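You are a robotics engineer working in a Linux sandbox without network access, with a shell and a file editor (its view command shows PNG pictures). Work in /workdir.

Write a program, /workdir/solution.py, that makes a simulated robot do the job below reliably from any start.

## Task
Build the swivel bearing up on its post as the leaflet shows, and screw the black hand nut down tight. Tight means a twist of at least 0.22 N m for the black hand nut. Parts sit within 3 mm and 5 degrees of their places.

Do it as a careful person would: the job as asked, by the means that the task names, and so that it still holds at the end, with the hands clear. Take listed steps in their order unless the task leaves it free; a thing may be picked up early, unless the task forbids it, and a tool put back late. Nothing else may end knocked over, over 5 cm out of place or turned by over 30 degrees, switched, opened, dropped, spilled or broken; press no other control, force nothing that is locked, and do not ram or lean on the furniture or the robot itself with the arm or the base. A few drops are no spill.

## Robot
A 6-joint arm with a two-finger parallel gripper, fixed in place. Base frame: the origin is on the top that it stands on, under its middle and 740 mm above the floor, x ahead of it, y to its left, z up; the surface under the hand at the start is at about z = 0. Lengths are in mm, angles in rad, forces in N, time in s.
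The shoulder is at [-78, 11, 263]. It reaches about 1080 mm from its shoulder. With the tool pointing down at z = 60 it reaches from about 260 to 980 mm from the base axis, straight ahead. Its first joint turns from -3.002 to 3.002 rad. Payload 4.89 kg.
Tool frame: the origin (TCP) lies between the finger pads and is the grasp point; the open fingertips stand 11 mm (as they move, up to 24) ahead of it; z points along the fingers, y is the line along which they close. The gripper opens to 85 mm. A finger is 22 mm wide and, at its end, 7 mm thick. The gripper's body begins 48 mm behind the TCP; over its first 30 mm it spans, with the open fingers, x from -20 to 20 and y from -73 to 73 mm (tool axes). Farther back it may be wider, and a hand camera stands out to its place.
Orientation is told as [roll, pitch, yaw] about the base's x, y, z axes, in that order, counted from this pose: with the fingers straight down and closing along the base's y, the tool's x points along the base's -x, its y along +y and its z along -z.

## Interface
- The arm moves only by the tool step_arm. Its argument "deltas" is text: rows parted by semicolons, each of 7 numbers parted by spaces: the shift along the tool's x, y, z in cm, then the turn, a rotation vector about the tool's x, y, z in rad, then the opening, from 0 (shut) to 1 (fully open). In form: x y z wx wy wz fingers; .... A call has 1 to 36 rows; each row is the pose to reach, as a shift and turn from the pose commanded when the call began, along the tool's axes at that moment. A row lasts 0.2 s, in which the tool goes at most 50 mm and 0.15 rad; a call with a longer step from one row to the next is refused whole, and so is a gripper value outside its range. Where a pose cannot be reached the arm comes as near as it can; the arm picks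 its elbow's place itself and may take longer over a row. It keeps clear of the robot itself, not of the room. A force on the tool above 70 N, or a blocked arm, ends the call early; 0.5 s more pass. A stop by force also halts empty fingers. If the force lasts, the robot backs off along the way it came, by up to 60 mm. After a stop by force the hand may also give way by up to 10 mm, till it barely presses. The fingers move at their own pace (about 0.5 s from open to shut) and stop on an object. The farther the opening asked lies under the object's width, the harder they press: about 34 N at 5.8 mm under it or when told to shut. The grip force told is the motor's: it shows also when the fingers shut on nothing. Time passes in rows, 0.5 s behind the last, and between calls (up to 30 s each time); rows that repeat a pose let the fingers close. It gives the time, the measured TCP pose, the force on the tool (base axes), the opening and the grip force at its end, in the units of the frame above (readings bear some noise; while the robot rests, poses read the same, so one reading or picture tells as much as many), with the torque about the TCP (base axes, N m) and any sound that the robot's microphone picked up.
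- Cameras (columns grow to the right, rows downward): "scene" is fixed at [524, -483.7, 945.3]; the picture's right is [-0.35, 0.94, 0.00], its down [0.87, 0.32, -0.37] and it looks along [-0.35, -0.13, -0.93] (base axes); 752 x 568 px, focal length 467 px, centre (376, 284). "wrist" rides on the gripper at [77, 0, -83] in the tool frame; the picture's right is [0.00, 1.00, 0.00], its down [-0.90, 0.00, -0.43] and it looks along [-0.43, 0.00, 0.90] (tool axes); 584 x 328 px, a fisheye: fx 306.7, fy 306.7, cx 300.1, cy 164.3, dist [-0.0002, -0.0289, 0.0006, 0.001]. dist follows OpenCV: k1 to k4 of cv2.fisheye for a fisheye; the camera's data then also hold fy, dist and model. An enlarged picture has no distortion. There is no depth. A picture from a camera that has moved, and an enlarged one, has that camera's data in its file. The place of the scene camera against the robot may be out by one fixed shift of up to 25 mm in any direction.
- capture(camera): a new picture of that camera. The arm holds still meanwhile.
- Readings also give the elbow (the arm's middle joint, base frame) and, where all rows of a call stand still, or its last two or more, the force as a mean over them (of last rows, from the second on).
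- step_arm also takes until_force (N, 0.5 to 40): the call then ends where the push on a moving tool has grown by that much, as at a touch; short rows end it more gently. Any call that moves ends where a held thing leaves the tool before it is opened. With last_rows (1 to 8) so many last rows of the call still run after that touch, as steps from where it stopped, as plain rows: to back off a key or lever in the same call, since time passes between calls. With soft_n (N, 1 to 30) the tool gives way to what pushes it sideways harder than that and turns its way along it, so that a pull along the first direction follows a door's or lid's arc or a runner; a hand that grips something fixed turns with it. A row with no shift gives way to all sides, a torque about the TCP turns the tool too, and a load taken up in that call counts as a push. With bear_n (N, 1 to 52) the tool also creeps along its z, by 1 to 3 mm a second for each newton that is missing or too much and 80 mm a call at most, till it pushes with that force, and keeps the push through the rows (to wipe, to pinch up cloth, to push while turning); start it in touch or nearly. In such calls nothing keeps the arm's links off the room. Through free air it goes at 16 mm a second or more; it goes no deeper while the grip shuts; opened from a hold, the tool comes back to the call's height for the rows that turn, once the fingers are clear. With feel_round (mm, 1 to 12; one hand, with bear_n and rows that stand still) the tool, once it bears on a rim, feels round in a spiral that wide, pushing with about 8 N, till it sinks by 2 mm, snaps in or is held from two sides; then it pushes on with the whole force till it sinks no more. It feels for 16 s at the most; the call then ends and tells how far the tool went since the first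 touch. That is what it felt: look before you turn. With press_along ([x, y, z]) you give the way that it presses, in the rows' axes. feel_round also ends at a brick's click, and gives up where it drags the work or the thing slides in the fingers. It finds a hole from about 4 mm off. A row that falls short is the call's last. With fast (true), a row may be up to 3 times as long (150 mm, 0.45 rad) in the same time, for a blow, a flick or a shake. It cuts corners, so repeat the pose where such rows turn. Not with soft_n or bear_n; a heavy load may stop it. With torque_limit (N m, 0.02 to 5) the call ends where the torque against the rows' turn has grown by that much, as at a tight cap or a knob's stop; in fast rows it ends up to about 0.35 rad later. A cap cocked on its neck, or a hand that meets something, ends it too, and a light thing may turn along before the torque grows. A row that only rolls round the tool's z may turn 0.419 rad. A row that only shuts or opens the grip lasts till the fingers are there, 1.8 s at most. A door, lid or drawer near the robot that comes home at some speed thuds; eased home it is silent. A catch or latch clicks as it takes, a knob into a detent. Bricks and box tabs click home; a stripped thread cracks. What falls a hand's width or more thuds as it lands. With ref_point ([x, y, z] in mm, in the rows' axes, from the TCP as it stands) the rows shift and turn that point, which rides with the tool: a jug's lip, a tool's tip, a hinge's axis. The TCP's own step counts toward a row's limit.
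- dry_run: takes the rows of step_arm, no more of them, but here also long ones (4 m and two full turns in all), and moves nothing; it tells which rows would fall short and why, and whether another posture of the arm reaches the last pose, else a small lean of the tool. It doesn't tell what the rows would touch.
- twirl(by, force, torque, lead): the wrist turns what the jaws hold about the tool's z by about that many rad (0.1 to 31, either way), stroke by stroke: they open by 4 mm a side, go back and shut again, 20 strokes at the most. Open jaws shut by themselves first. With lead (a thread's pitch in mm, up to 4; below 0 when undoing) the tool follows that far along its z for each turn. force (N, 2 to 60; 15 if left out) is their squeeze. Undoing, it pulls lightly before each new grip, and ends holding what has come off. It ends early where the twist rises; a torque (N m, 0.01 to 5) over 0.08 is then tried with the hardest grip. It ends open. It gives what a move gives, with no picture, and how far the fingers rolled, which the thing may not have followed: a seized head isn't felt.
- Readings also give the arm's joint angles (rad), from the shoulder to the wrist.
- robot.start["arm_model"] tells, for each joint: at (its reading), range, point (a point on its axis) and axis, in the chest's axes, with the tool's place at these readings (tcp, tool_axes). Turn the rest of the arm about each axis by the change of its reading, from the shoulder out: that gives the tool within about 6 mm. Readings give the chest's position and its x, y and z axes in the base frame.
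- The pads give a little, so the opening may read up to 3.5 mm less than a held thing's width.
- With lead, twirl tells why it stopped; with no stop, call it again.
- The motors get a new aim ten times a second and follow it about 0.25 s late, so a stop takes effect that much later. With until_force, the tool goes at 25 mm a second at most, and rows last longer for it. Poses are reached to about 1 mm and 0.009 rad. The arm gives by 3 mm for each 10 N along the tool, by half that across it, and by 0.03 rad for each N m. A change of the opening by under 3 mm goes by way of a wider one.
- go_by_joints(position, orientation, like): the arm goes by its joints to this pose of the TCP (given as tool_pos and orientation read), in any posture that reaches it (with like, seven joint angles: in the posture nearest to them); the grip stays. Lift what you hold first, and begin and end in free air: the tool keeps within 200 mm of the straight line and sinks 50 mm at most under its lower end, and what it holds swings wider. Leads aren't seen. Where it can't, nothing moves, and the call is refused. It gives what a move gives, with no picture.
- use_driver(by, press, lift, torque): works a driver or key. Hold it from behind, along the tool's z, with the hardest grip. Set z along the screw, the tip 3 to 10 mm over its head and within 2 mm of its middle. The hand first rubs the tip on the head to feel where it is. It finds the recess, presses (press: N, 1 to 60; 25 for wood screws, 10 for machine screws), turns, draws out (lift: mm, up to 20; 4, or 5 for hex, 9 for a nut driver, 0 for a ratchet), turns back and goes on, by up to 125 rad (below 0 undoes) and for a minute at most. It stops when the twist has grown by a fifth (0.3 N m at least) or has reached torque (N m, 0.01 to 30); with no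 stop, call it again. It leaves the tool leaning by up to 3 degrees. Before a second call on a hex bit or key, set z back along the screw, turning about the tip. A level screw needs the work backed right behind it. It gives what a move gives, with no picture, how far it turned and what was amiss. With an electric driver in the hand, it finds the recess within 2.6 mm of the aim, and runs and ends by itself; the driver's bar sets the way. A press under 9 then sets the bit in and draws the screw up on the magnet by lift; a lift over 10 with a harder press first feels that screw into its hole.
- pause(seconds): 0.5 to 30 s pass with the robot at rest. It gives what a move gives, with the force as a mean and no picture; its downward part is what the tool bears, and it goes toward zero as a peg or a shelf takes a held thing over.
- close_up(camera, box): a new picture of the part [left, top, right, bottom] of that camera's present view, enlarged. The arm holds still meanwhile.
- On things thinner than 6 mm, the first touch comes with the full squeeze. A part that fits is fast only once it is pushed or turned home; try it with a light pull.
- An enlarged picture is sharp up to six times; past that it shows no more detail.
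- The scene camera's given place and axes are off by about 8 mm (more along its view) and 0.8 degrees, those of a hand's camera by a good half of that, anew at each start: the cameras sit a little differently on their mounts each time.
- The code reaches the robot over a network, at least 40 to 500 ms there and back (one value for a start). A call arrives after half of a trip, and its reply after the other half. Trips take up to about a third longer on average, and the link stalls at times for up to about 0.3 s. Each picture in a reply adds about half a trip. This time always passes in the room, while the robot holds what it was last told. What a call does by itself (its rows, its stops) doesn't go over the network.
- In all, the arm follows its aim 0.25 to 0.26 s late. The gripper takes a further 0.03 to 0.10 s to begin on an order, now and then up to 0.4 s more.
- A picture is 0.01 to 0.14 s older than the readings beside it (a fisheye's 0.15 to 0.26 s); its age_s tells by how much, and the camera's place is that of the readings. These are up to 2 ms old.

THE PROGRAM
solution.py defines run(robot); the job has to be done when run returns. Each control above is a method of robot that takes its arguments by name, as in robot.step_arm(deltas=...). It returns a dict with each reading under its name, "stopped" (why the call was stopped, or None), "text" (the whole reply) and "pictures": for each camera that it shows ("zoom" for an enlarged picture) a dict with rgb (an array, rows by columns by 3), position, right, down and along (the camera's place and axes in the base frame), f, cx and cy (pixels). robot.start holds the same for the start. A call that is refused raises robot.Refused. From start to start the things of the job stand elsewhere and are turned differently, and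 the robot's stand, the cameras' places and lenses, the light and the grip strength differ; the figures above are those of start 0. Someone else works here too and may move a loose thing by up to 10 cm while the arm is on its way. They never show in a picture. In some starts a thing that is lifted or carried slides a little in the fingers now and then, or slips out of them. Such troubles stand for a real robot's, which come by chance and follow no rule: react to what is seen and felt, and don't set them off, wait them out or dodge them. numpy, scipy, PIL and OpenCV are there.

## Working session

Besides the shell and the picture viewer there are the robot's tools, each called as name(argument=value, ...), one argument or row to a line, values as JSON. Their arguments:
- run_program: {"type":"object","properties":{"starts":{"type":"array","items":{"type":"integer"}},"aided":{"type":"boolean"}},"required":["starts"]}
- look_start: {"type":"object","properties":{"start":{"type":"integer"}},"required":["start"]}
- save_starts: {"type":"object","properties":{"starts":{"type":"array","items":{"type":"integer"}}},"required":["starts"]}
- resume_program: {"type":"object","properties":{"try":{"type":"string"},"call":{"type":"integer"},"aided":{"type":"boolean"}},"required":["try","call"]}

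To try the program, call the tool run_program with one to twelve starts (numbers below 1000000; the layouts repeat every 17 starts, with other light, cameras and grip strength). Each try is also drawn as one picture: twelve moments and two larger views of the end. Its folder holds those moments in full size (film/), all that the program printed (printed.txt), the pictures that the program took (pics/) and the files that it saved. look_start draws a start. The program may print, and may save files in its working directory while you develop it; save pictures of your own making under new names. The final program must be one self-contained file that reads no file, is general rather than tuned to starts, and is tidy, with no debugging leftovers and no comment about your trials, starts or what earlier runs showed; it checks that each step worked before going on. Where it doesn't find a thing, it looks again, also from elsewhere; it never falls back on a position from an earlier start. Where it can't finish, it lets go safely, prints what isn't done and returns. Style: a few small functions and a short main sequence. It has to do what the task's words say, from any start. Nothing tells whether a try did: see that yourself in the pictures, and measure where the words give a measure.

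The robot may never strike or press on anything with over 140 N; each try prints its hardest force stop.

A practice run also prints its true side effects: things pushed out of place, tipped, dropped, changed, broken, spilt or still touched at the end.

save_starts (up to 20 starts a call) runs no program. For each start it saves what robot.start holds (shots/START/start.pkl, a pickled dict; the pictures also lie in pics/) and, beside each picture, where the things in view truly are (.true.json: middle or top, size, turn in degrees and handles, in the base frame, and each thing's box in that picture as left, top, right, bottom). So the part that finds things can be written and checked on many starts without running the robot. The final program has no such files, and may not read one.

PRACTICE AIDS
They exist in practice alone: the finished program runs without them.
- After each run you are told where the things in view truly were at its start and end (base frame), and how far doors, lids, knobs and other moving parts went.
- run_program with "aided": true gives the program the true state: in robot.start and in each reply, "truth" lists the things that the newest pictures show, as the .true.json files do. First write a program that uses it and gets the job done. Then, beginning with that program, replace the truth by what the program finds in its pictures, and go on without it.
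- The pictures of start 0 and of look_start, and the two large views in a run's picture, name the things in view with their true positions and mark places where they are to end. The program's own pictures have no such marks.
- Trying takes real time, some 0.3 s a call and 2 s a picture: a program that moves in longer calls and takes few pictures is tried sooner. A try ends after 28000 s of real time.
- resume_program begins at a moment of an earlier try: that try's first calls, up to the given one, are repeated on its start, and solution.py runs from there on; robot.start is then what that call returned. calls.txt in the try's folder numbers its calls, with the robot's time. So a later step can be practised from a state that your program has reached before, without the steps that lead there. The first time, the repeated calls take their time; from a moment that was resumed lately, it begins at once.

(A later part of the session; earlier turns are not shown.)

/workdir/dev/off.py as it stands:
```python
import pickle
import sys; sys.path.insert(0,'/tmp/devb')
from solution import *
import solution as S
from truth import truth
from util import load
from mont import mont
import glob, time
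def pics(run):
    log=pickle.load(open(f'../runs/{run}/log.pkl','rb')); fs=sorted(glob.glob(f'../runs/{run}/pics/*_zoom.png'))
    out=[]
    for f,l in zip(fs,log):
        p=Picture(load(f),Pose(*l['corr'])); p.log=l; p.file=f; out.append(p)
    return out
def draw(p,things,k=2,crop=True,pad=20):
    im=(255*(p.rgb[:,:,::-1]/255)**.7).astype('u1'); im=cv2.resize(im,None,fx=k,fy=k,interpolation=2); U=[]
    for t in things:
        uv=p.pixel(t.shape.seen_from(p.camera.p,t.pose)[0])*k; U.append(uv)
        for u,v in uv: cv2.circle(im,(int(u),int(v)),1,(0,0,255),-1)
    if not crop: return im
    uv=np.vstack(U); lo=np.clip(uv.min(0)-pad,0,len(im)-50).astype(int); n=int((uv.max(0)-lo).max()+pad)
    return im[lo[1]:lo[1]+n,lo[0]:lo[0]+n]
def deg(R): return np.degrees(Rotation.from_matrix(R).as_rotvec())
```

View /workdir/dev/s3021.png

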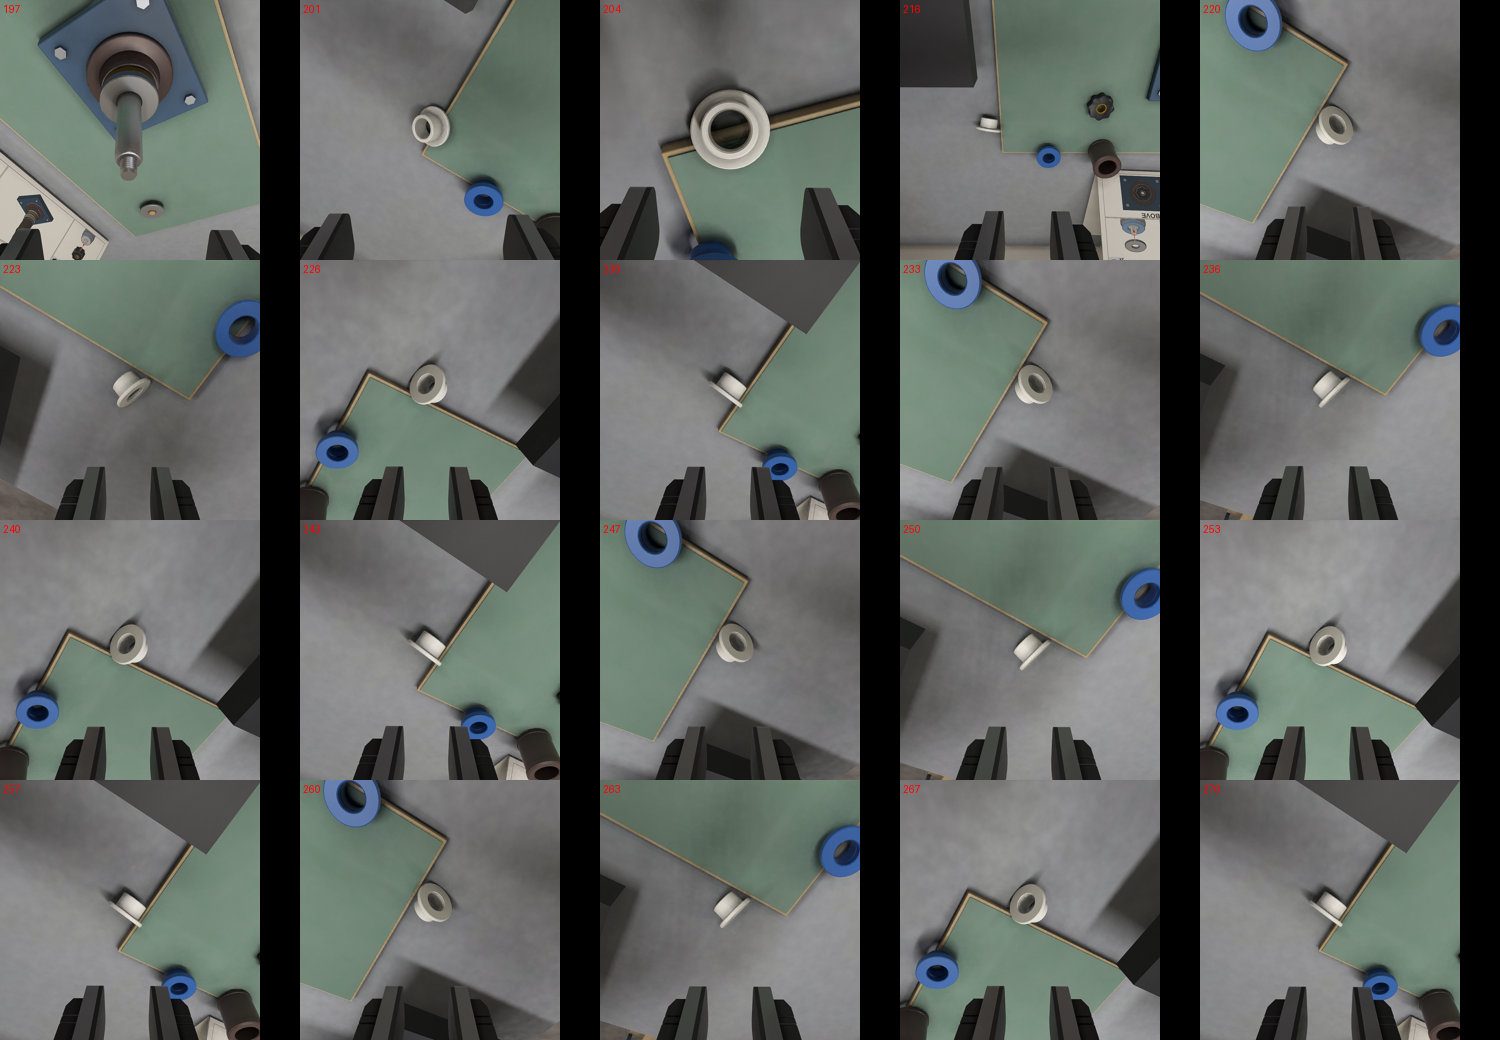

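```bash
cd /workdir; cat src/b_parts.py src/c_vision.py
```

```text
# --------------------------------------------------------------- the parts

class Shape:
    """A round part, with its origin at half its height.

    outline: the (radius, height) corners of its section.
    drums: (radius, low, high) cylinders that enclose it.
    band: the cylinder on which it is gripped.
    sided: whether it matters which end is up. lobes: their depth on its rim.
    """

    def __init__(self, name, height, outline, drums, band=(0, 0, 0), sided=False, lobes=0.0):
        self.name, self.sided, self.lobes = name, sided, lobes
        self.half = height / 2
        self.outline = np.array(outline, float) - [0, self.half]
        self.drums = [(r, low - self.half, high - self.half) for r, low, high in drums]
        self.width, self.band = 2 * band[0], np.outer(np.linspace(*band[1:], 25) - self.half, Z)
        self.size, self.bore = norm(self.outline).max() + lobes, self.outline[:, 0].min()
        solid = np.zeros((1600, 500), np.uint8)
        cv2.fillPoly(solid, [np.int32(np.round((self.outline + [0, 100]) * 8))], 1)
        self.solid = cv2.erode(solid, np.ones((3, 3)))

    def unhidden(self, points, eye):
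        depths = np.r_[0.5, 1, 1.6, 2.4, 3.4, np.arange(5, 60, 2.5), np.arange(60, 140, 6)]
        way = points[:, None] + unit(eye - points)[:, None] * depths[:, None]
        rows = np.clip((way[..., 2] + 100) * 8 + 0.5, 0, 1599).astype(int)
        columns = np.clip(norm(way[..., :2]) * 8 + 0.5, 0, 499).astype(int)
        return ~self.solid[rows, columns].any(1)

    @lru_cache(maxsize=None)
    def aspect(self, degrees, distance):
        """Edge points, their directions and face points as seen from the side of +x."""
        eye = turn(Y * np.radians(degrees)) @ Z * distance
        points, directions, faces = [], [], []
        for (r, z), (r2, z2) in zip(self.outline, np.roll(self.outline, -1, 0)):
            out = spokes(int(4.2 * r) + 1)
            if r > 0:
                points.append(r * out + z * Z)
                directions.append(np.cross(Z, out))
            if np.hypot(r2 - r, z2 - z) > 3:
                faces.append(out[::3] * (r + r2) / 2 + Z * (z + z2) / 2)
            if abs(r2 - r) < 0.3 and z2 - z > 2 and eye[0] > r + 1:
                for side in (-1, 1):
                    flank = turn(Z * side * np.arccos(r / eye[0])) @ X * r
                    points.append(flank + np.outer(np.arange(z + 0.7, z2, 1.2), Z))
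                    directions.append(0 * points[-1] + Z)
        points, directions, faces = map(np.vstack, (points, directions, faces))
        seen = self.unhidden(points, eye)
        return points[seen], directions[seen], faces[self.unhidden(faces, eye)]

    def seen_from(self, eye, pose):
        """Edge points, their normals across the line of sight, and face points."""
        own = pose.local(eye)
        distance = 1.2 ** round(np.log(norm(own)) / np.log(1.2))
        aspect = self.aspect(2 * round(np.degrees(angle(unit(own), Z)) / 2), distance)
        spin = turn(Z * np.arctan2(own[1], own[0]))
        points, directions, faces = (a @ spin.T for a in aspect)
        if self.lobes:
            out = unit(points * (X + Y)) * (norm(points[:, :2]) > 15)[:, None]
            phase = 8 * np.arctan2(points[:, 1:2], points[:, :1])
            points = points + self.lobes * np.cos(phase) * out
            directions = directions - 0.42 * self.lobes * np.sin(phase) * out * (directions[:, 2:] == 0)
        points = pose(points)
        return points, unit(np.cross(eye - points, directions @ pose.R.T)), pose(faces)

    def foot(self, pose):
        """The height of its lowest point."""
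        rise, spread = pose.axis[2], norm(pose.axis[:2])
        return pose.p[2] + min(min(low * rise, high * rise) - r * spread for r, low, high in self.drums)


POST = Shape('post', 136,
             [(0, 13.8), (40.1, 13.8), (40.3, 15.9), (27.9, 20.7), (26, 30), (9.95, 29.6), (9.9, 118.2),
              (8.7, 121.1), (5.85, 120), (5.95, 132.9), (4.9, 135), (0, 135)],
             [(40, 0, 21), (28, 0, 30), (10, 0, 122), (6, 0, 136)], sided=True)
RACE = Shape('steel race', 8,
             [(10.4, 0.6), (25, 0.6), (25, 7.1), (24.1, 8), (11.2, 8), (10.4, 7.1)],
             [(25, 0, 8)], (25, 0, 8))
CAGE = Shape('brass ball cage', 9,
             [(10.4, 1.3), (23.9, 1.3), (23.9, 7.8), (23.4, 8.4), (10.8, 8.4), (10.4, 7.8)],
             [(24, 0, 9)], (24, 1, 8))
WHITE = Shape('white lower bush', 20,
              [(10.4, 0.5), (21, 0.6), (21, 2.9), (14, 3.7), (14, 19), (13.2, 20), (11.1, 20), (10.4, 19.1)],
              [(21, 0, 5.5), (14, 0, 20)], (14, 5, 20), sided=True)
HUB = Shape('brown hub', 56,
            [(14.3, 1.2), (15.4, 0), (20.4, 0), (22.35, 0.8), (22.35, 5.8), (21, 6.2), (21, 49.8),
             (22.35, 50.2), (22.35, 55.2), (20.4, 56), (15.4, 56), (14.3, 54.8)],
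            [(22.3, 0, 56)], (22.3, 0, 56))
LYING_HUB = Shape('brown hub', 44.6,  # as the fingers meet it when they take it by its ends
                  [(0, 0), (28, 0), (28, 44.6), (0, 44.6)], [(28, 0, 44.6)], (28, 22, 40), sided=True)
BLUE = Shape('blue upper bush', 24,
             [(10.4, 0.8), (14, 0.8), (14, 16), (21, 17), (21, 23.3), (20.1, 24), (11.1, 24), (10.4, 23.4)],
             [(14, 0, 16), (21, 16, 24)], (21, 16, 24), sided=True)
WASHER = Shape('washer', 3,
               [(6.5, 0.3), (19, 0.3), (19, 2.6), (18.6, 3), (6.9, 3), (6.5, 2.6)],
               [(19, 0, 3)], (19, -1.5, 3))
NUT = Shape('black hand nut', 16,
            [(6.2, 0), (7.4, 0), (19.2, 0), (19.2, 15.5), (8.1, 15.9), (6.2, 15.9)],
            [(20, 0, 16)], (20, 4, 16), sided=True, lobes=1.2)

# The leaflet's order, and the height of each part's middle in its place.
STACK = [(RACE, 45), (CAGE, 53.5), (RACE, 62), (WHITE, 76), (HUB, 97.5), (BLUE, 121.5),
         (WASHER, 135), (NUT, 144.5)]


class Thing:
    def __init__(self, shape, pose, score=1.0):
        self.shape, self.pose, self.score = shape, pose, score

    def turned_over(self):
        return Thing(self.shape, self.pose @ Pose(R=turn(np.pi * X)), self.score)

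    def distance(self, points):
        own = self.pose.local(points)
        return np.min([drum_distance(own, *drum) for drum in self.shape.drums], 0)


# ------------------------------------------------------------------ vision

class Picture:
    def __init__(self, data, correction=Pose()):
        self.given = Pose(data['position'], np.column_stack([data[k] for k in ('right', 'down', 'along')]))
        self.camera = self.given @ correction
        self.f, self.centre, self.lens = data['f'], [data['cx'], data['cy']], data.get('dist')
        self.rgb = np.float32(data['rgb'])
        self.soft = cv2.GaussianBlur(255 * (self.rgb / 255) ** 0.7, (0, 0), 1.0)

    def pixel(self, points):
        own = self.camera.local(points)
        if self.lens is None:
            return own[..., :2] / np.maximum(own[..., 2:], 1) * self.f + self.centre
        t = np.arctan2(norm(own[..., :2]), own[..., 2])[..., None]
        bent = t * np.polyval([*self.lens[::-1], 1], t * t)
        return unit(own[..., :2]) * bent * self.f + self.centre

    def shows(self, points):
        pixels = self.pixel(points)
        return ((pixels > 1) & (pixels < np.array(self.rgb.shape[1::-1]) - 1)).all(-1)

    def sample(self, image, points):
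        pixels = np.float32(np.clip(self.pixel(points) - 0.5, -9, 9999))
        return cv2.remap(image, pixels, None, cv2.INTER_LINEAR, borderMode=cv2.BORDER_REPLICATE)

    def grain(self, point):
        """The size of a pixel at this point."""
        return norm(point - self.camera.p) / self.f

    def edge_field(self, points, step):
        """Edge directions on a grid of points, as complex doubled angles of length 0 to 1."""
        blur = max(0.3, 0.4 * step / self.grain(points.mean((0, 1))))
        patch = self.sample(cv2.GaussianBlur(self.soft, (0, 0), blur), points)
        field = ((cv2.Sobel(patch, -1, 1, 0) + 1j * cv2.Sobel(patch, -1, 0, 1)) ** 2).sum(2) / 64
        return field / (abs(field) + 60) * self.shows(points)


def matches(field, pattern_for, options):
    """For each option's pattern, best first: its score, its shift from the field's middle, the option."""
    size = [fft.next_fast_len(len(field))] * 2
    spectrum, found = fft.fft2(np.complex64(field), size), []
    for option in options:
        pattern = np.complex64(pattern_for(option))
        span = len(field) - len(pattern) + 1
        scores = fft.ifft2(spectrum * fft.fft2(pattern, size).conj()).real[:span, :span]
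        row, column = divmod(scores.argmax(), span)
        found.append((scores.max(), (column * X + row * Y) - (span // 2) * (X + Y), option))
    return sorted(found, key=lambda match: -match[0])


def search(picture, shape, middle, axes, reach):
    """The likeliest poses with one of these sets of axes, shifted across the view by up to reach."""
    eye, half = picture.camera.p, int(1.15 * shape.size)
    sight = Pose(middle, toward(unit(eye - middle)))

    def outline(R):
        points, normals, _ = shape.seen_from(eye, Pose(middle, R))
        own, normals = sight.local(points), normals @ sight.R
        cells = own[:, :2] / (1 - own[:, 2:] / norm(eye - middle))
        columns, rows = np.clip(np.round(cells).astype(int) + half, 0, 2 * half).T
        pattern = np.zeros((2 * half + 1, 2 * half + 1), complex)
        pattern[rows, columns] = (normals[:, 0] + 1j * normals[:, 1]) ** 2
        return pattern / abs(pattern).sum() - (pattern != 0) * pattern.sum() / abs(pattern).sum() ** 2
    found = matches(picture.edge_field(sight(grid(half + reach, 1)), 1), outline, axes)
    unlike = [match for match in found[4:] if angle(match[2][:, 2], found[0][2][:, 2]) > 0.6]
    upright = [match for match in found[4:] if match[2][2, 2] > 0.8]
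    chosen = found[:4] + unlike[:2] + upright[:2]
    return [Thing(shape, Pose(sight(shift), R)) for score, shift, R in chosen if score > 0.2]


def edge_offsets(picture, points, normals, reach):
    """How far along its normal each point's nearest edge lies, and its weight (0 to 1)."""
    step = max(0.7 * picture.grain(points[0]), 0.12)
    ticks = np.arange(-int(reach / step) - 3, int(reach / step) + 4) * step
    values = picture.sample(picture.soft, points[:, None] + normals[:, None] * ticks[:, None])
    slope = norm(values[:, 2:] - values[:, :-2])
    inner, ticks = slope[:, 1:-1], ticks[2:-2]
    peak = (inner >= slope[:, 2:]) & (inner > slope[:, :-2]) & (inner > 2.5)
    each = np.arange(len(points))
    k = (peak * np.sqrt(inner) * np.exp(-1.5 * (ticks / reach) ** 2)).argmax(1)
    before, top, after = slope[each, k], slope[each, k + 1], slope[each, k + 2]
    offset = ticks[k] + step * 0.5 * (before - after) / np.minimum(before - 2 * top + after, -1e-6)
    offset = np.where(peak[each, k], offset, 0)
    weight = peak[each, k] * np.minimum(top / 10, 1) / (1 + (offset / (0.4 * reach)) ** 2)
    return offset, weight * picture.shows(points)


FREE = (0.1, 0.1, 0.1, 100, 100, 100)
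UPRIGHT = (0.1, 0.1, 1e5, 1e8, 1e8, 100)


def refine(pictures, thing, stiffness=FREE, keep=None, calibrate=False):
    """Fits a thing's pose to the pictures' edges; with calibrate, the camera's mount too.

    stiffness holds back shifts and turns about the thing's own axes; keep picks the edge points.
    """
    pose = thing.pose
    brake = np.diag([*stiffness, *([0.1] * 3 + [1e4] * 3 if calibrate else [1e14] * 6)])
    for reach in (3, 2.5, 2, 1.5, 1.5, 1, 1, 0.8, 0.8):
        normal, pull = brake.copy(), np.zeros(12)
        for picture in pictures:
            camera = picture.camera
            points, normals, _ = thing.shape.seen_from(camera.p, pose)
            offset, weight = edge_offsets(picture, points, normals, reach)
            weight = weight * keep(points) if keep else weight
            slopes = np.hstack([normals @ pose.R, np.cross(points - pose.p, normals) @ pose.R,
                                -normals @ camera.R, -np.cross(points - camera.p, normals) @ camera.R])
            normal += slopes.T @ (slopes * weight[:, None])
            pull += slopes.T @ (weight * offset)
        change = np.linalg.solve(normal, pull)
        pose = pose @ Pose(change[:3], turn(change[3:6]))
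        for picture in pictures if calibrate else []:
            picture.camera = picture.camera @ Pose(change[6:9], turn(change[9:]))
    return Thing(thing.shape, pose, np.mean([rate(p, thing.shape, pose, keep) for p in pictures]))


def rate(picture, shape, pose, keep=None):
    """How well a part at this pose explains the picture (0 to 1): bore and rim, in all directions."""
    points, normals, _ = shape.seen_from(picture.camera.p, pose)
    offset, weight = edge_offsets(picture, points, normals, 1.2)
    along = unit(np.cross(normals, picture.camera.p - points))
    steps = np.stack([normals, -normals, along, -along], 1) * 0.8 * picture.grain(pose.p)
    values = picture.sample(picture.soft, (points + normals * offset[:, None])[:, None] + steps)
    across, lengthwise = norm(values[:, ::2] - values[:, 1::2]).T ** 2
    kept = (keep(points) if keep else np.ones(len(points))) + 1e-9
    weight = weight * kept * np.maximum(across - lengthwise, 0) / (across + lengthwise + 1e-6)
    in_bore = norm(pose.local(points)[:, :2]) < shape.bore + 2
    bore, rim = ((weight[k].sum() + 9 * weight.sum() / kept.sum()) / (kept[k].sum() + 9) for k in (in_bore, ~in_bore))
    share = weight / (weight.sum() + 1e-6)
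    parallel = abs(share @ (normals @ picture.camera.R @ [1, 1j, 0]) ** 2)
    one_sided = norm((share - kept / kept.sum()) @ unit(picture.pixel(points) - picture.pixel(pose.p)))
    return np.sqrt(bore * rim) * (1 - parallel ** 2 - 2 * one_sided ** 2)


def looks_like(picture, shape, pose):
    """Whether the faces have the part's colour, and show balls only on the cage."""
    faces = shape.seen_from(picture.camera.p, pose)[2]
    r, g, b = picture.sample(picture.rgb, faces[None])[0].T + 3
    around = picture.sample(picture.rgb, (pose.p + 1.5 * shape.size * spokes(24))[None])[0] + 3
    dark = np.mean(r + g + b < 0.75 * np.percentile(around.sum(1), 70))
    top = shape.half * np.sign(pose.local(picture.camera.p)[2])
    track = picture.sample(picture.soft, pose(17.3 * spokes(60) + top * Z)[None])[0]
    balls = norm(abs(np.exp(10j * circle(60)) @ track)) / 60
    blue = np.percentile(b / r, 60)
    checks = {NUT: dark > 0.45, HUB: dark > 0.45, RACE: balls < 8, CAGE: balls > 4}
    return blue > 1.3 if shape is BLUE else blue < 1.7 and checks.get(shape, True)


def brass_radius(picture, pose):
    """The radius of the brass ring on the face that the nut shows, measured across the view."""
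    eye, radii = pose.local(picture.camera.p), np.arange(6.8, 10, 0.05)
    out = spokes(48) @ turn(Z * np.arctan2(eye[1], eye[0])).T
    points = out[np.r_[8:17, 32:41], None] * radii[:, None] + NUT.half * np.sign(eye[2]) * Z
    colours = picture.sample(picture.soft, pose(points))
    edges = radii[3:][norm(colours[:, 6:] - colours[:, :-6]).argmax(1)]
    return np.median(edges[:9] + edges[9:]) / 2


def top_told(picture, nut, earlier):
    """The nut with its axis through its top, which has the wider ring; as earlier if it is seen edge on."""
    facing = unit(nut.pose.local(picture.camera.p))[2]
    say('  ring', facing, brass_radius(picture, nut.pose))  # dbg
    agrees = facing * (brass_radius(picture, nut.pose) - 7.75) if abs(facing) > 0.3 else nut.pose.axis @ earlier.pose.axis
    return nut if agrees > 0 else nut.turned_over()


@lru_cache(maxsize=None)
def leanings(shape, most=np.pi):
    """Sets of axes that the part may have, leaning by at most so much."""
    most = min(most, np.pi if shape.sided else 1.7)
    axes = [toward(turn(Z * t) @ turn(Y * lean) @ Z)
            for lean in np.arange(0, most + 0.01, np.pi / 14)
            for t in circle(int(28 * np.sin(lean)) + 1)]
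    return np.array([R @ turn(Z * spin) for R in axes for spin in ((0, 0.26, 0.52) if shape.lobes else (0,))])


def fits(pictures, guesses, **options):
    """Fits of these guesses, and of the best ones again after a slight tilt, since double edges mislead."""
    first = sorted((refine(pictures, guess, **options) for guess in guesses), key=lambda thing: -thing.score)
    seeds = dict.fromkeys(first[:1] + [t for t in first if t.pose.axis[2] > 0.8][:1])
    return first + [refine(pictures, Thing(t.shape, t.pose @ Pose(R=turn(0.14 * way))), **options)
                    for t in seeds if t.score > 0.25 for way in spokes(5)]


def locate(picture, shape, middle, axes, reach, **options):
    return best(fits([picture], search(picture, shape, middle, axes, reach), **options))


def best(things, least=0.25):
    return max((t for t in things if t and t.score > least), key=lambda thing: thing.score, default=None)


def round_spots(picture, middle, radius):
    """Places near the table where edges run in all directions, the clearest first."""
    points = grid(1.3 * radius, 1.5) + middle
    field = picture.edge_field(points, 1.5)
    disc = np.float32(norm(grid(28, 1.5)) < 28)
    disc /= disc.sum()
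    total, *parts = (cv2.filter2D(part, -1, disc) for part in (abs(field), field.real, field.imag))
    strength = total - np.hypot(*parts)
    strength = cv2.GaussianBlur(strength, (0, 0), 4)
    peak = (strength == cv2.dilate(strength, np.ones((17, 17)))) & (strength > 0.06)
    return points[peak][np.argsort(-strength[peak])]


def likeliest(picture, things, highest=31):
    """The best of these fits that looks right and could rest so; upright ones are likelier."""
    things = [Thing(t.shape, t.pose, t.score * (0.85 if t.shape.sided and t.pose.axis[2] < 0.7 else 1))
              for t in things if -0.045 * norm(t.pose.p - picture.camera.p) < t.shape.foot(t.pose) < highest]
    return best(t for t in things if t.score > 0.25 and looks_like(picture, t.shape, t.pose))


def identify(picture, spot, shapes, wanted=None, reach=24):
    """The part of these shapes that fits best at a spot, or None; the wanted one may lie any way up."""
    guesses = [search(picture, shape, on_level(picture.camera.p, spot, min(shape.half, 22) + 9),
                      leanings(shape, np.pi if shape in (HUB, wanted) else 0.7), reach) for shape in shapes]
    return likeliest(picture, fits([picture], sum(guesses, [])))


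def parts_at(picture, spots, shapes, wanted, possible):
    """The parts at these spots; if the wanted one is not among them, it is sought farther round each spot."""
    seen = [t for t in (identify(picture, spot, shapes, wanted) for spot in spots) if t and possible(t)]
    if wanted and not best([t for t in seen if t.shape is wanted], 0.3):
        wider = [identify(picture, spot, [wanted], wanted, 45) for spot in spots]
        seen += [t for t in wider if t and possible(t) and all(
            other.shape is wanted or norm(t.pose.p - other.pose.p) > 26 for other in seen)]
    return seen


def find_pattern(picture, feature, pattern, around, reach, yaws, step):
    """Where a level pattern, up to 700 across, best matches a feature of the colours."""
    points = grid(350 + reach, step) + around
    field = feature(*(picture.sample(picture.rgb, points) + 3).transpose(2, 0, 1)) * picture.shows(points)

    def cells(R):
        values = pattern(*(grid(350, step) @ R)[..., :2].transpose(2, 0, 1))
        return values / abs(values).sum()
    score, shift, R = matches(field, cells, [turn(Z * yaw) for yaw in yaws])[0]
    return score, Pose(around + shift * step, R)


def find_board(picture, around, reach, yaws, step):
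    """The green board; its y runs from the post's side to the leaflet's."""
    def green(r, g, b):
        return np.clip((np.log(g * g / (r * b)) - 0.17) / 0.06, -1, 1) * (b < 1.1 * g) - (b >= 1.1 * g)

    def board(x, y):
        edge = np.maximum(abs(x) - 296, abs(y) - 121)
        plate = (abs(x) < 65) & (abs(y + 35) < 55)
        return np.clip(-edge / step, -1, 1) * (edge < 25) - 2.0 * plate
    return find_pattern(picture, green, board, around * (X + Y) + MAT * Z, reach, yaws, step)


def find_leaflet(picture, board):
    """The middle of the leaflet's foot line; its y runs away from the board."""
    def cream(r, g, b):
        return np.log(r) + 2 * np.log(r / b)

    def paper(r, g, b):
        return np.clip(cream(r, g, b) - table, 0, 0.3)

    def foot(x, y):
        sheet = (abs(x) < 210) & (y > 0) & (y < 15)
        beside = (abs(x) < 260) & (y > -21) & (y < 15) & ~sheet
        return sheet / sheet.sum() - beside / beside.sum()
    behind = picture.sample(picture.rgb, board(np.linspace([[-300, 142, -MAT]], [[300, 142, -MAT]], 40)))
    table = np.median(cream(*(behind + 3).T))
    yaws = np.arctan2(board.R[1, 0], board.R[0, 0]) + np.arange(-0.15, 0.15, 0.015)
    found = [find_pattern(picture, paper, foot, board([x, 185, -MAT]), 50, yaws, 3) for x in (-180, -90, 0, 90, 180)]
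    return max(found, key=lambda match: match[0])[1]
```

```bash
cd /workdir; cat src/d_arm.py src/e_bench.py
```

```text
# ----------------------------------------------------------------- the arm

DOWN = np.diag([-1.0, 1.0, -1.0])
SHOULDER = np.array([60.0, 0.0, 263.0])
LOWEST = np.array([-2.9, -1.6, 0.15, -1.1, 0.45, -3.0])
HIGHEST = np.array([2.9, 1.9, 2.82, 4.7, 2.7, 3.0])
SLACK = 0.12  # how far a joint may stand past the limits within which goals are chosen
SIGHT = unit(np.array([-0.28, 0.0, 0.96]))  # a line of sight clear of the fingers, in the tool's axes


def skeleton(q):
    """The elbow, the three wrist joints and the tool's pose at these joint angles."""
    out, side = turn(Z * q[0]).T[:2]
    elbow = SHOULDER + 7 * side + 425 * (np.sin(q[1]) * out + np.cos(q[1]) * Z)
    first = elbow + 392 * (np.sin(q[1] + q[2]) * out + np.cos(q[1] + q[2]) * Z)
    pitch = q[1] + q[2] - q[3]
    link = np.cos(pitch) * out - np.sin(pitch) * Z
    second = first + 127 * side
    third = second + 100 * link
    z = np.cos(q[4]) * side - np.sin(q[4]) * np.cross(link, side)
    x = -np.cos(q[5]) * link - np.sin(q[5]) * np.cross(z, link)
    return elbow, first, second, third, Pose(third + 242 * z, np.column_stack([x, np.cross(z, x), z]))


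def joints_for(pose, slack=0.0):
    """The joint angles for a tool pose in the working posture, or None if they pass the limits and their slack."""
    z, x = pose.axis, pose.R[:, 0]
    third = pose.p - 242 * z - SHOULDER
    if norm(third[:2]) < 170:
        return None
    swing = np.arctan2(third[1], third[0]) - np.arcsin(134 / norm(third[:2]))
    out, side = turn(Z * swing).T[:2]
    pitch = np.arctan2(-z @ out, -z[2])
    link = np.cos(pitch) * out - np.sin(pitch) * Z
    first = third - 100 * link
    cos = ((first @ out) ** 2 + first[2] ** 2 - 425 ** 2 - 392 ** 2) / (2 * 425 * 392)
    bend = np.arccos(np.clip(cos, -1, 1))
    lift = np.arctan2(first @ out, first[2]) - np.arctan2(392 * np.sin(bend), 425 + 392 * cos)
    q = np.array([swing, lift, bend, lift + bend - pitch, angle(z, side),
                  np.arctan2(-x @ np.cross(z, link), -x @ link)])
    return q if (q > LOWEST - slack).all() and (q < HIGHEST + slack).all() else None


def joint_way(start, end):
    """Tool poses along which all joints turn evenly, without the first one."""
    poses = [skeleton(q)[-1] for q in np.linspace(start, end, 13)]
    most = max(max(norm(a.p - b.p) / 42, angle(a.R, b.R) / 0.13) for a, b in zip(poses, poses[1:]))
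    return [skeleton(q)[-1] for q in np.linspace(start, end, int(12 * most) + 2)[1:]]


def fingertip(width):
    """How far the fingertips stand ahead of the TCP at this opening."""
    return 11 + 0.92 * (np.sqrt(57.15 ** 2 - (width / 2 - 4.6) ** 2) - 42.8)


@lru_cache(maxsize=None)
def hand_balls(width):
    """Balls (x, y, z, radius) that cover the hand and its camera, in the tool's frame."""
    pad, tip = width / 2, fingertip(width)
    finger = [(pad, 0), (pad + 7, 0), (pad, 8), (pad, 18), (pad, 28), (pad, 37),
              (pad + 14, 7), (pad + 15, 20), (pad + 17, 33)]
    links = [(pad + 12, tip - 46), (pad + 22, tip - 56), (pad / 2 + 41, -62), (pad / 2 + 40, -84)]
    balls = [(x, s * y, tip - back, 0) for y, back in finger for x in (-11, 0, 11) for s in (-1, 1)]
    balls += [(x, s * y, z, 12) for y, z in links for x in (-9, 9) for s in (-1, 1)]
    balls += [(x, y, z, 13) for x in (-9, 0, 9) for y in (-36, -18, 0, 18, 36) for z in (-58, -76, -94)]
    balls += [(32 * np.cos(t), 32 * np.sin(t), -108, 9) for t in circle(10)]
    balls += [(-47, y, z, 15) for y in (-8, 8) for z in (-92, -110)]
    balls += [(0, 0, -135, 42), (0, 0, -165, 42), (0, 0, -200, 45), (84, 0, -100, 26), (55, 0, -120, 18)]
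    return np.array(balls)


class Arm:
    def __init__(self, robot):
        self.robot, self.opening, self.correction, self.refused = robot, 85.0, Pose(), []
        self.note(robot.start)
        self.wrist = Picture(robot.start['pictures']['wrist'])
        self.mount = self.pose.inverse() @ self.wrist.given

    def note(self, reading):
        """Takes over a reply's readings; returns why the call stopped, if it did."""
        self.pose = Pose(reading['tool_pos'], Rotation.from_euler('xyz', reading['orientation']).as_matrix() @ DOWN)
        self.joints = np.delete(reading['joint angles'], 2)
        self.width, self.twist = reading['width'], reading['wrist_torque'][2]
        self.force = np.array(reading['ft_force'])  # dbg
        if reading['stopped']: say('  stop', reading['stopped'][:70], self.pose.p, self.force, self.width)  # dbg
        return reading['stopped']

    def rows(self, poses):
        rows, twist = [], np.zeros(3)
        for step in [self.pose.inverse() @ pose for pose in poses]:
            short = Rotation.from_matrix(step.R).as_rotvec()
            twist = min(short, short - 2 * np.pi * unit(short), key=lambda v: norm(v - twist))
            rows.append([*step.p / 10, *twist, self.opening / 85])
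        return ';'.join(' '.join('%.5f' % value for value in row) for row in rows)

    def follow(self, poses, **options):
        for first in range(0, len(poses), 36):
            stopped = self.note(self.robot.step_arm(deltas=self.rows(poses[first:first + 36]), **options))
            if stopped:
                return stopped

    def move(self, goal):
        return self.follow(line(self.pose, goal) + [goal] * 2)

    def creep(self, goal, force):
        """Moves slowly, and stops at a touch."""
        return self.follow(line(self.pose, goal, 4) + [goal], until_force=force)

    def feel_down(self):
        """Feels round until the held part's bore finds the post, and lets it sink."""
        self.follow([self.pose] * 5, bear_n=5, feel_round=4, press_along=(-Z @ self.pose.R).tolist())

    def holds(self, shape):
        return self.opening < shape.width and -5 < self.width - shape.width < 3

    def set_fingers(self, opening):
        self.opening = opening
        self.follow([self.pose] * 4)

    def twirl(self, by, torque=TORQUE):
        """Turns the nut stroke by stroke; returns why that stopped, or None if it still runs."""
        stopped = self.note(self.robot.twirl(by=by, torque=torque, lead=np.sign(by) * LEAD))
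        self.opening = self.width
        return stopped

    def can_follow(self, poses):
        """Whether the robot itself finds this way in reach and clear of its own body."""
        try:
            text = self.robot.dry_run(deltas=self.rows(poses[::-1][::len(poses) // 36 + 1][::-1]))['text']
        except self.robot.Refused:
            text = 'fall short'
        if 'fall short' in text:
            say('  dry', poses[-1].p, text[25:70])  # dbg
            self.refused = self.refused[-60:] + [poses[-1]]
        return 'fall short' not in text

    def was_refused(self, pose):
        return any(angle(pose.R, old.R) < 0.19 and norm(pose.p - old.p) < 12 for old in self.refused)

    def travel_cost(self, pose):
        q = joints_for(pose)
        return np.inf if q is None else np.abs(q - self.joints) @ [1, 1, 1, 0.5, 0.5, 0.5]

    def capture(self):
        return Picture(self.robot.capture(camera='wrist')['pictures']['wrist'], self.correction)

    def zoom(self, point, radius):
        self.wrist.camera = self.pose @ self.mount @ self.correction
        half = np.clip(radius / self.wrist.grain(point), 45, 150)
        middle = np.clip(self.wrist.pixel(point), half, np.array(self.wrist.rgb.shape[1::-1]) - half)
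        box = [int(v) for v in (*(middle - half), *(middle + half))]
        return Picture(self.robot.close_up(camera='wrist', box=box)['pictures']['zoom'], self.correction)

    def unfold(self):
        """Lifts the hand over everything on the bench, in the working posture."""
        q, wanted = self.joints, joints_for(self.pose)
        if wanted is not None and np.abs(q - wanted).max() < 0.2:
            self.move(self.pose + Z * max(0, 380 - self.pose.p[2]))
            return
        for swing in (q[0], 0.45):
            self.follow(joint_way(self.joints, [swing, -1.1, 0.95, -0.15, np.pi / 2, q[5]]))
        home = [0.45, -0.45, 1.9, 1.45, np.pi / 2, 0]
        goal = skeleton(home)[-1]
        self.note(self.robot.go_by_joints(
            position=goal.p.tolist(), orientation=Rotation.from_matrix(goal.R @ DOWN).as_euler('xyz').tolist(),
            like=np.insert(home, 2, 0).tolist()))


# --------------------------------------------------------------- the bench

HEIGHTS = (0, 130, 220, 300, 380)  # those to which the tool may rise before it crosses the bench


class Bench:
    """What is known to stand on the table, and the room that it leaves the arm."""

    def __init__(self):
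        self.board = self.leaflet = self.post = None
        self.loose, self.built, self.views = [], [], []

    def on_post(self, height):
        return self.post.pose.p * (X + Y) + height * Z

    def from_leaflet(self, points):
        x, y, z = np.moveaxis(self.leaflet.local(points), -1, 0)
        return np.max([0.5 * z - 0.866 * y - 5, abs(x) - 222, z - 270, y - 200], 0)

    def ground(self, point):
        """The height of what a part lies on at this place."""
        x, y, _ = self.board.local(point)
        if np.hypot(x + 220, y - 50) < 12:
            return STAND_TOP
        return PLATE if abs(x) < 65 and abs(y + 35) < 55 else MAT * (abs(x) < 301 and abs(y) < 126)

    def laid(self, thing, eye):
        """The thing, moved a little along the line of sight until it rests exactly, if it lies flat or seems sunk."""
        shape, pose = thing.shape, thing.pose
        rise = self.ground(pose.p) + shape.half - pose.p[2]
        if norm(pose.axis[:2]) > 0.08:
            lowest = pose.p + shape.drums[0][0] * pose.axis[2] * unit(pose.axis * (X + Y))
            rise = max(self.ground(lowest) - shape.foot(pose), 0)
        if abs(rise) > 0.025 * norm(eye - pose.p):
            return thing
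        return Thing(shape, Pose(on_level(eye, pose.p, pose.p[2] + rise), pose.R), thing.score)

    def distance(self, points):
        """The distance of each point from the nearest thing."""
        gaps = [box_distance(points, (17, -40, 87), (138, 175, 14)),  # the robot's stand
                drum_distance(points - (60, 0, 0), 80, 0, 335),
                drum_distance(points - (-80, -170, 0), 38, 0, 2000)]
        if self.board is None:
            return np.min(gaps + [points[..., 2] - 290], 0)
        own = self.board.local(points) + MAT * Z
        gaps += [own[..., 2], 602 + own[..., 0], 395 - own[..., 1],  # table and walls
                 box_distance(own, 0, (301, 126, MAT)),
                 box_distance(own, (0, -35, 0), (66, 56, PLATE)),  # the post's plate and its bolts
                 drum_distance(abs(own + 35 * Y) - (50, 40, 0), 7, 0, PLATE + 5),
                 drum_distance(own - (-220, 50, 0), 13, 0, STAND_TOP),  # the washer's stand
                 self.from_leaflet(points)]
        gaps += [thing.distance(points) for thing in [self.post] + self.built]
        gaps += [thing.distance(points) - 3 for thing in self.loose]
        return np.min(gaps, 0)

    def room(self, pose, width, load=None, shifts=0 * X):
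        """The gaps left round the fingers and round the rest of the arm at this tool pose, for each shift."""
        q = joints_for(pose, SLACK)
        if q is None:
            return np.full((2, *shifts.shape[:-1]), -99.0)
        elbow, first, second, third, _ = skeleton(q)
        links = np.vstack([np.linspace(elbow, first, 24), np.linspace(first, second, 3), third])
        balls = hand_balls(round(width, 1))
        if load:
            balls = np.vstack([balls, [*load.pose.p, load.shape.size]])
        radii = np.r_[balls[:, 3], [45] * len(links)]
        gaps = self.distance(np.vstack([pose(balls[:, :3]), links]) + shifts[..., None, :]) - radii
        return np.array([gaps[..., radii == 0].min(-1), gaps[..., radii > 0].min(-1)])

    def in_sight(self, eye, points, spare):
        """For each point, whether its line of sight is free up to the last stretch."""
        reach = np.arange(spare, norm(eye - points).min(initial=900), 8)
        way = points[:, None] + unit(eye - points)[:, None] * reach[:, None]
        return (self.board is None) | (self.distance(way).min(1) > 0)

    def route(self, start, goal, width, load=None, heights=HEIGHTS):
        """A free way for the tool: up, across by the joints and down. None if there is none."""
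        ends = [self.room(pose, width, load).min() for pose in (start, goal)]
        for (outward, aside), height in product([(0, 0), (120, 0), (0, 80), (0, -80)], heights):
            up, over = (pose + Z * max(0, height - pose.p[2]) + outward * out + aside * np.cross(Z, out)
                        for pose in (start, goal) for out in [unit((pose.p - SHOULDER) * (X + Y))])
            first, last = joints_for(up, SLACK), joints_for(over)
            if first is None or last is None:
                continue
            legs = [(line(start, up), min(ends[0] - 1, 15)),
                    ([up] + joint_way(first, last), np.clip(min(ends) - 1, 8, 24)),
                    (line(over, goal), min(ends[1] - 1, 15))]
            if all(self.room(pose, width, load).min() >= least for leg, least in legs for pose in leg):
                return [pose for leg, _ in legs for pose in leg]

    def relist(self, things):
        """Keeps the best sightings: one for a place, and no more of a shape than there are."""
        self.loose = []
        for thing in sorted(things, key=lambda t: -t.score):
            count = sum(t.shape is thing.shape for t in self.built + self.loose)
            apart = all(norm(t.pose.p - thing.pose.p) > 26 for t in self.loose)
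            if apart and thing.score > 0.2 and count < sum(shape is thing.shape for shape, _ in STACK):
                self.loose.append(thing)
```

```bash
cd /workdir; cat src/a_geometry.py src/build.sh; cat dev/fuzz.py dev/t3010b.py; nproc
```

```text
"""Builds the swivel bearing on its post and screws the hand nut down.

Lengths are in mm, angles in rad, forces in N. All things are found with the
wrist camera, by fitting their known outlines to the edges in its pictures.
"""
from functools import lru_cache
from itertools import islice, product

import cv2
import numpy as np
from scipy import fft
from scipy.spatial.transform import Rotation

X, Y, Z = np.eye(3)
MAT, PLATE, POST_TOP, STAND_TOP = 11.0, 25.0, 147.0, 20.0  # heights over the table
LEAD = 1.75  # the thread's pitch
TORQUE, TIGHT = 0.37, 0.28  # N m: the twist to screw with, and the least that the nut must bear at rest


class Stuck(Exception):
    """A step could not be done."""


# ---------------------------------------------------------------- geometry

def norm(v):
    return np.sqrt((v * v).sum(-1))


def unit(v):
    return v / (norm(v)[..., None] + 1e-12)


def turn(vector):
    return cv2.Rodrigues(np.asarray(vector, float))[0]


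def angle(a, b):
    """The angle between two directions, or between two sets of axes."""
    cos = a @ b if a.ndim == 1 else (np.sum(a * b) - 1) / 2
    return np.arccos(np.clip(cos, -1, 1))


def toward(axis):
    """The shortest turn that takes the vertical to this axis."""
    return turn(unit(np.cross(Z, axis) + 1e-9 * X) * angle(Z, axis))


def circle(count):
    return np.arange(count) * 2 * np.pi / count


def spokes(count):
    """Level directions, evenly spread."""
    return np.outer(np.cos(circle(count)), X) + np.outer(np.sin(circle(count)), Y)


def grid(half, step):
    """A level square of points round the origin; rows grow with y."""
    ticks = np.arange(-int(half / step), int(half / step) + 1) * step
    return ticks[None, :, None] * X + ticks[:, None, None] * Y


class Pose:
    """A place p and the axes R (as columns) that stand there."""

    def __init__(self, p=(0, 0, 0), R=np.eye(3)):
        self.p, self.R, self.axis = np.asarray(p, float), R, R[:, 2]

    def __call__(self, points):
        return np.asarray(points) @ self.R.T + self.p

    def __matmul__(self, other):
        return Pose(self(other.p), self.R @ other.R)

    def __add__(self, shift):
        return Pose(self.p + shift, self.R)

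    def local(self, points):
        return (points - self.p) @ self.R

    def inverse(self):
        return Pose(-self.p @ self.R, self.R.T)

    def turned(self, vector):
        return Pose(self.p, turn(vector) @ self.R)


def line(start, end, step=40.0):
    """Poses along a straight way, without its first one."""
    twist = Rotation.from_matrix(end.R @ start.R.T).as_rotvec()
    count = int(max(norm(end.p - start.p) / step, norm(twist) / 0.13)) + 1
    return [start.turned(twist * k) + (end.p - start.p) * k
            for k in np.arange(1, count + 1) / count]


def on_level(eye, point, height):
    """Where the line of sight through a point has this height."""
    return point + (eye - point) * (height - point[2]) / (eye - point)[2]


def box_distance(points, middle, half):
    over = np.abs(points - middle) - half
    return norm(np.maximum(over, 0)) + np.minimum(over.max(-1), 0)


def drum_distance(points, radius, low, high):
    """Distance from an upright cylinder round the origin."""
    out = norm(points[..., :2]) - radius
    over = np.maximum(low - points[..., 2], points[..., 2] - high)
    return np.where((out > 0) & (over > 0), np.hypot(out, over), np.maximum(out, over))


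#!/bin/bash
cd /workdir/src
if [ "$1" = final ]; then cat [a-y]_*.py | grep -v '# dbg$' | sed -e :a -e '/^\n*$/{$d;N;ba' -e '}' > ../solution.py; else cat [a-z]_*.py > ../solution.py; fi
python -m py_compile ../solution.py && wc -l ../solution.py
import os; os.environ['OMP_NUM_THREADS']='1'; os.environ['OPENBLAS_NUM_THREADS']='1'
from off import *
from multiprocessing import Pool
class A:
    opening=58.; width=40.; mount=Pose([77,0,-83]); joints=np.array([0,0,1.9,1.9,1.57,0])
    def travel_cost(self,pose): return Arm.travel_cost(self,pose)
    def was_refused(self,p): return False
BEN={}
for f in sorted(glob.glob('../runs/0[2-5]*/bench.pkl')): BEN[int(f.split('start')[1].split('/')[0])%17]=f
def case(seed):
    rng=np.random.default_rng(seed); lay=0 if seed%3==0 else rng.choice(list(BEN))
    b=pickle.load(open(BEN[lay],'rb'))
    B=Bench(); B.board=Pose(*b['board']); B.leaflet=Pose(*b['leaflet']); B.post=Thing(POST,Pose(b['post']))
    k=rng.integers(8); shape=STACK[k][0]; B.built=[Thing(s,Pose(B.on_post(h))) for s,h in STACK[:k]]
    def place(s,edge):
        while 1:
            p=B.board([rng.uniform(200,380) if edge else rng.uniform(-480,380),rng.uniform(-230,170),0]); p[2]=B.ground(p)+s.half
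            if B.distance((p*(X+Y)+45*Z)[None])[0]>s.drums[0][0]+1: return Thing(s,Pose(p))
    for s,_ in STACK[k+1:]: B.loose.append(place(s,0))
    t=place(shape,seed%2); arm=A()
    if norm((t.pose.p-SHOULDER)[:2])<250: return 'skip',
    home=Pose(B.on_post(330),turn(Z*rng.uniform(0,6.3))@DOWN)
    if joints_for(home) is None: return 'skip',
    arm.joints=joints_for(home)
    g=next((g for g in islice(grasps(arm,B,t),80) if B.route(home,g[0],arm.opening)),None)
    if not g: return 'nograsp',seed,lay,shape.name,t.pose.p.round(),'r',round(norm((t.pose.p-SHOULDER)[:2])),'gap',round(B.distance((t.pose.p*(X+Y)+45*Z)[None])[0]),'leaf',round(B.from_leaflet(t.pose.p)),'nb',round(min([999]+[norm(o.pose.p-t.pose.p) for o in B.loose])),'any',bool(next(grasps(arm,B,t),None))
    load=Thing(shape,g[1].inverse()@t.pose); lifted=g[1]+(12*Z-60*g[1].axis+rng.normal(0,0.7,3))
    a=B.route(lifted,home,shape.width,load); c=B.route(g[0]+rng.normal(0,1.5,3),home,arm.opening)
    return ('ok',) if a and c else ('DEAD',seed,lay,shape.name,t.pose.p.round(),bool(a),bool(c),B.room(lifted,shape.width,load).round(1))
if __name__=='__main__':
    t0=time.time()
    with Pool(os.cpu_count()) as P: R=P.map(case,range(int(sys.argv[1])),1)
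    from collections import Counter
    print(len(BEN),Counter(r[0] for r in R),time.time()-t0)
    for r in [r for r in R if r[0]=='DEAD'][:25]+[r for r in R if r[0]=='nograsp' and r[6]>250]: print(*r)
from off import *
fs=sorted(glob.glob('../runs/064_start3010/pics/*_zoom.png'))
P=np.array([590,-296,33.]); ps={k:Picture(load(fs[k])) for k in (36,38,39,40,54,55,56)}
t=identify(ps[56],on_level(ps[56].camera.p,P,15),[HUB],HUB)
t=refine([ps[k] for k in (40,54,56)],t); print(t.pose.p,t.pose.axis)
ims=[]
for k,p in ps.items():
    g=search(p,HUB,t.pose.p,[t.pose.R],15); r=refine([p],g[0]) if g else None
    pose=r.pose
    points, normals, _ = HUB.seen_from(p.camera.p, pose); off,w=edge_offsets(p,points,normals,1.2)
    ib=norm(pose.local(points)[:, :2]) < HUB.bore + 2
    share=w/w.sum(); par=abs(share @ (normals @ p.camera.R @ [1, 1j, 0]) ** 2)
    print(k,'%.2f'%r.score,(pose.p-P).round(),'view %.0f'%np.degrees(angle(unit(p.camera.p-P),pose.axis)),'n',len(w),'bore',ib.sum(),'%.2f'%(w[ib].mean() if ib.any() else -1),'rim %.2f'%w[~ib].mean(),'par %.2f'%par,looks_like(p,HUB,pose))
    if k in (40,54,56): ims.append(cv2.resize(draw(p,[r],3),(420,420)))
cv2.imwrite('s.png',np.hstack(ims))
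2
```

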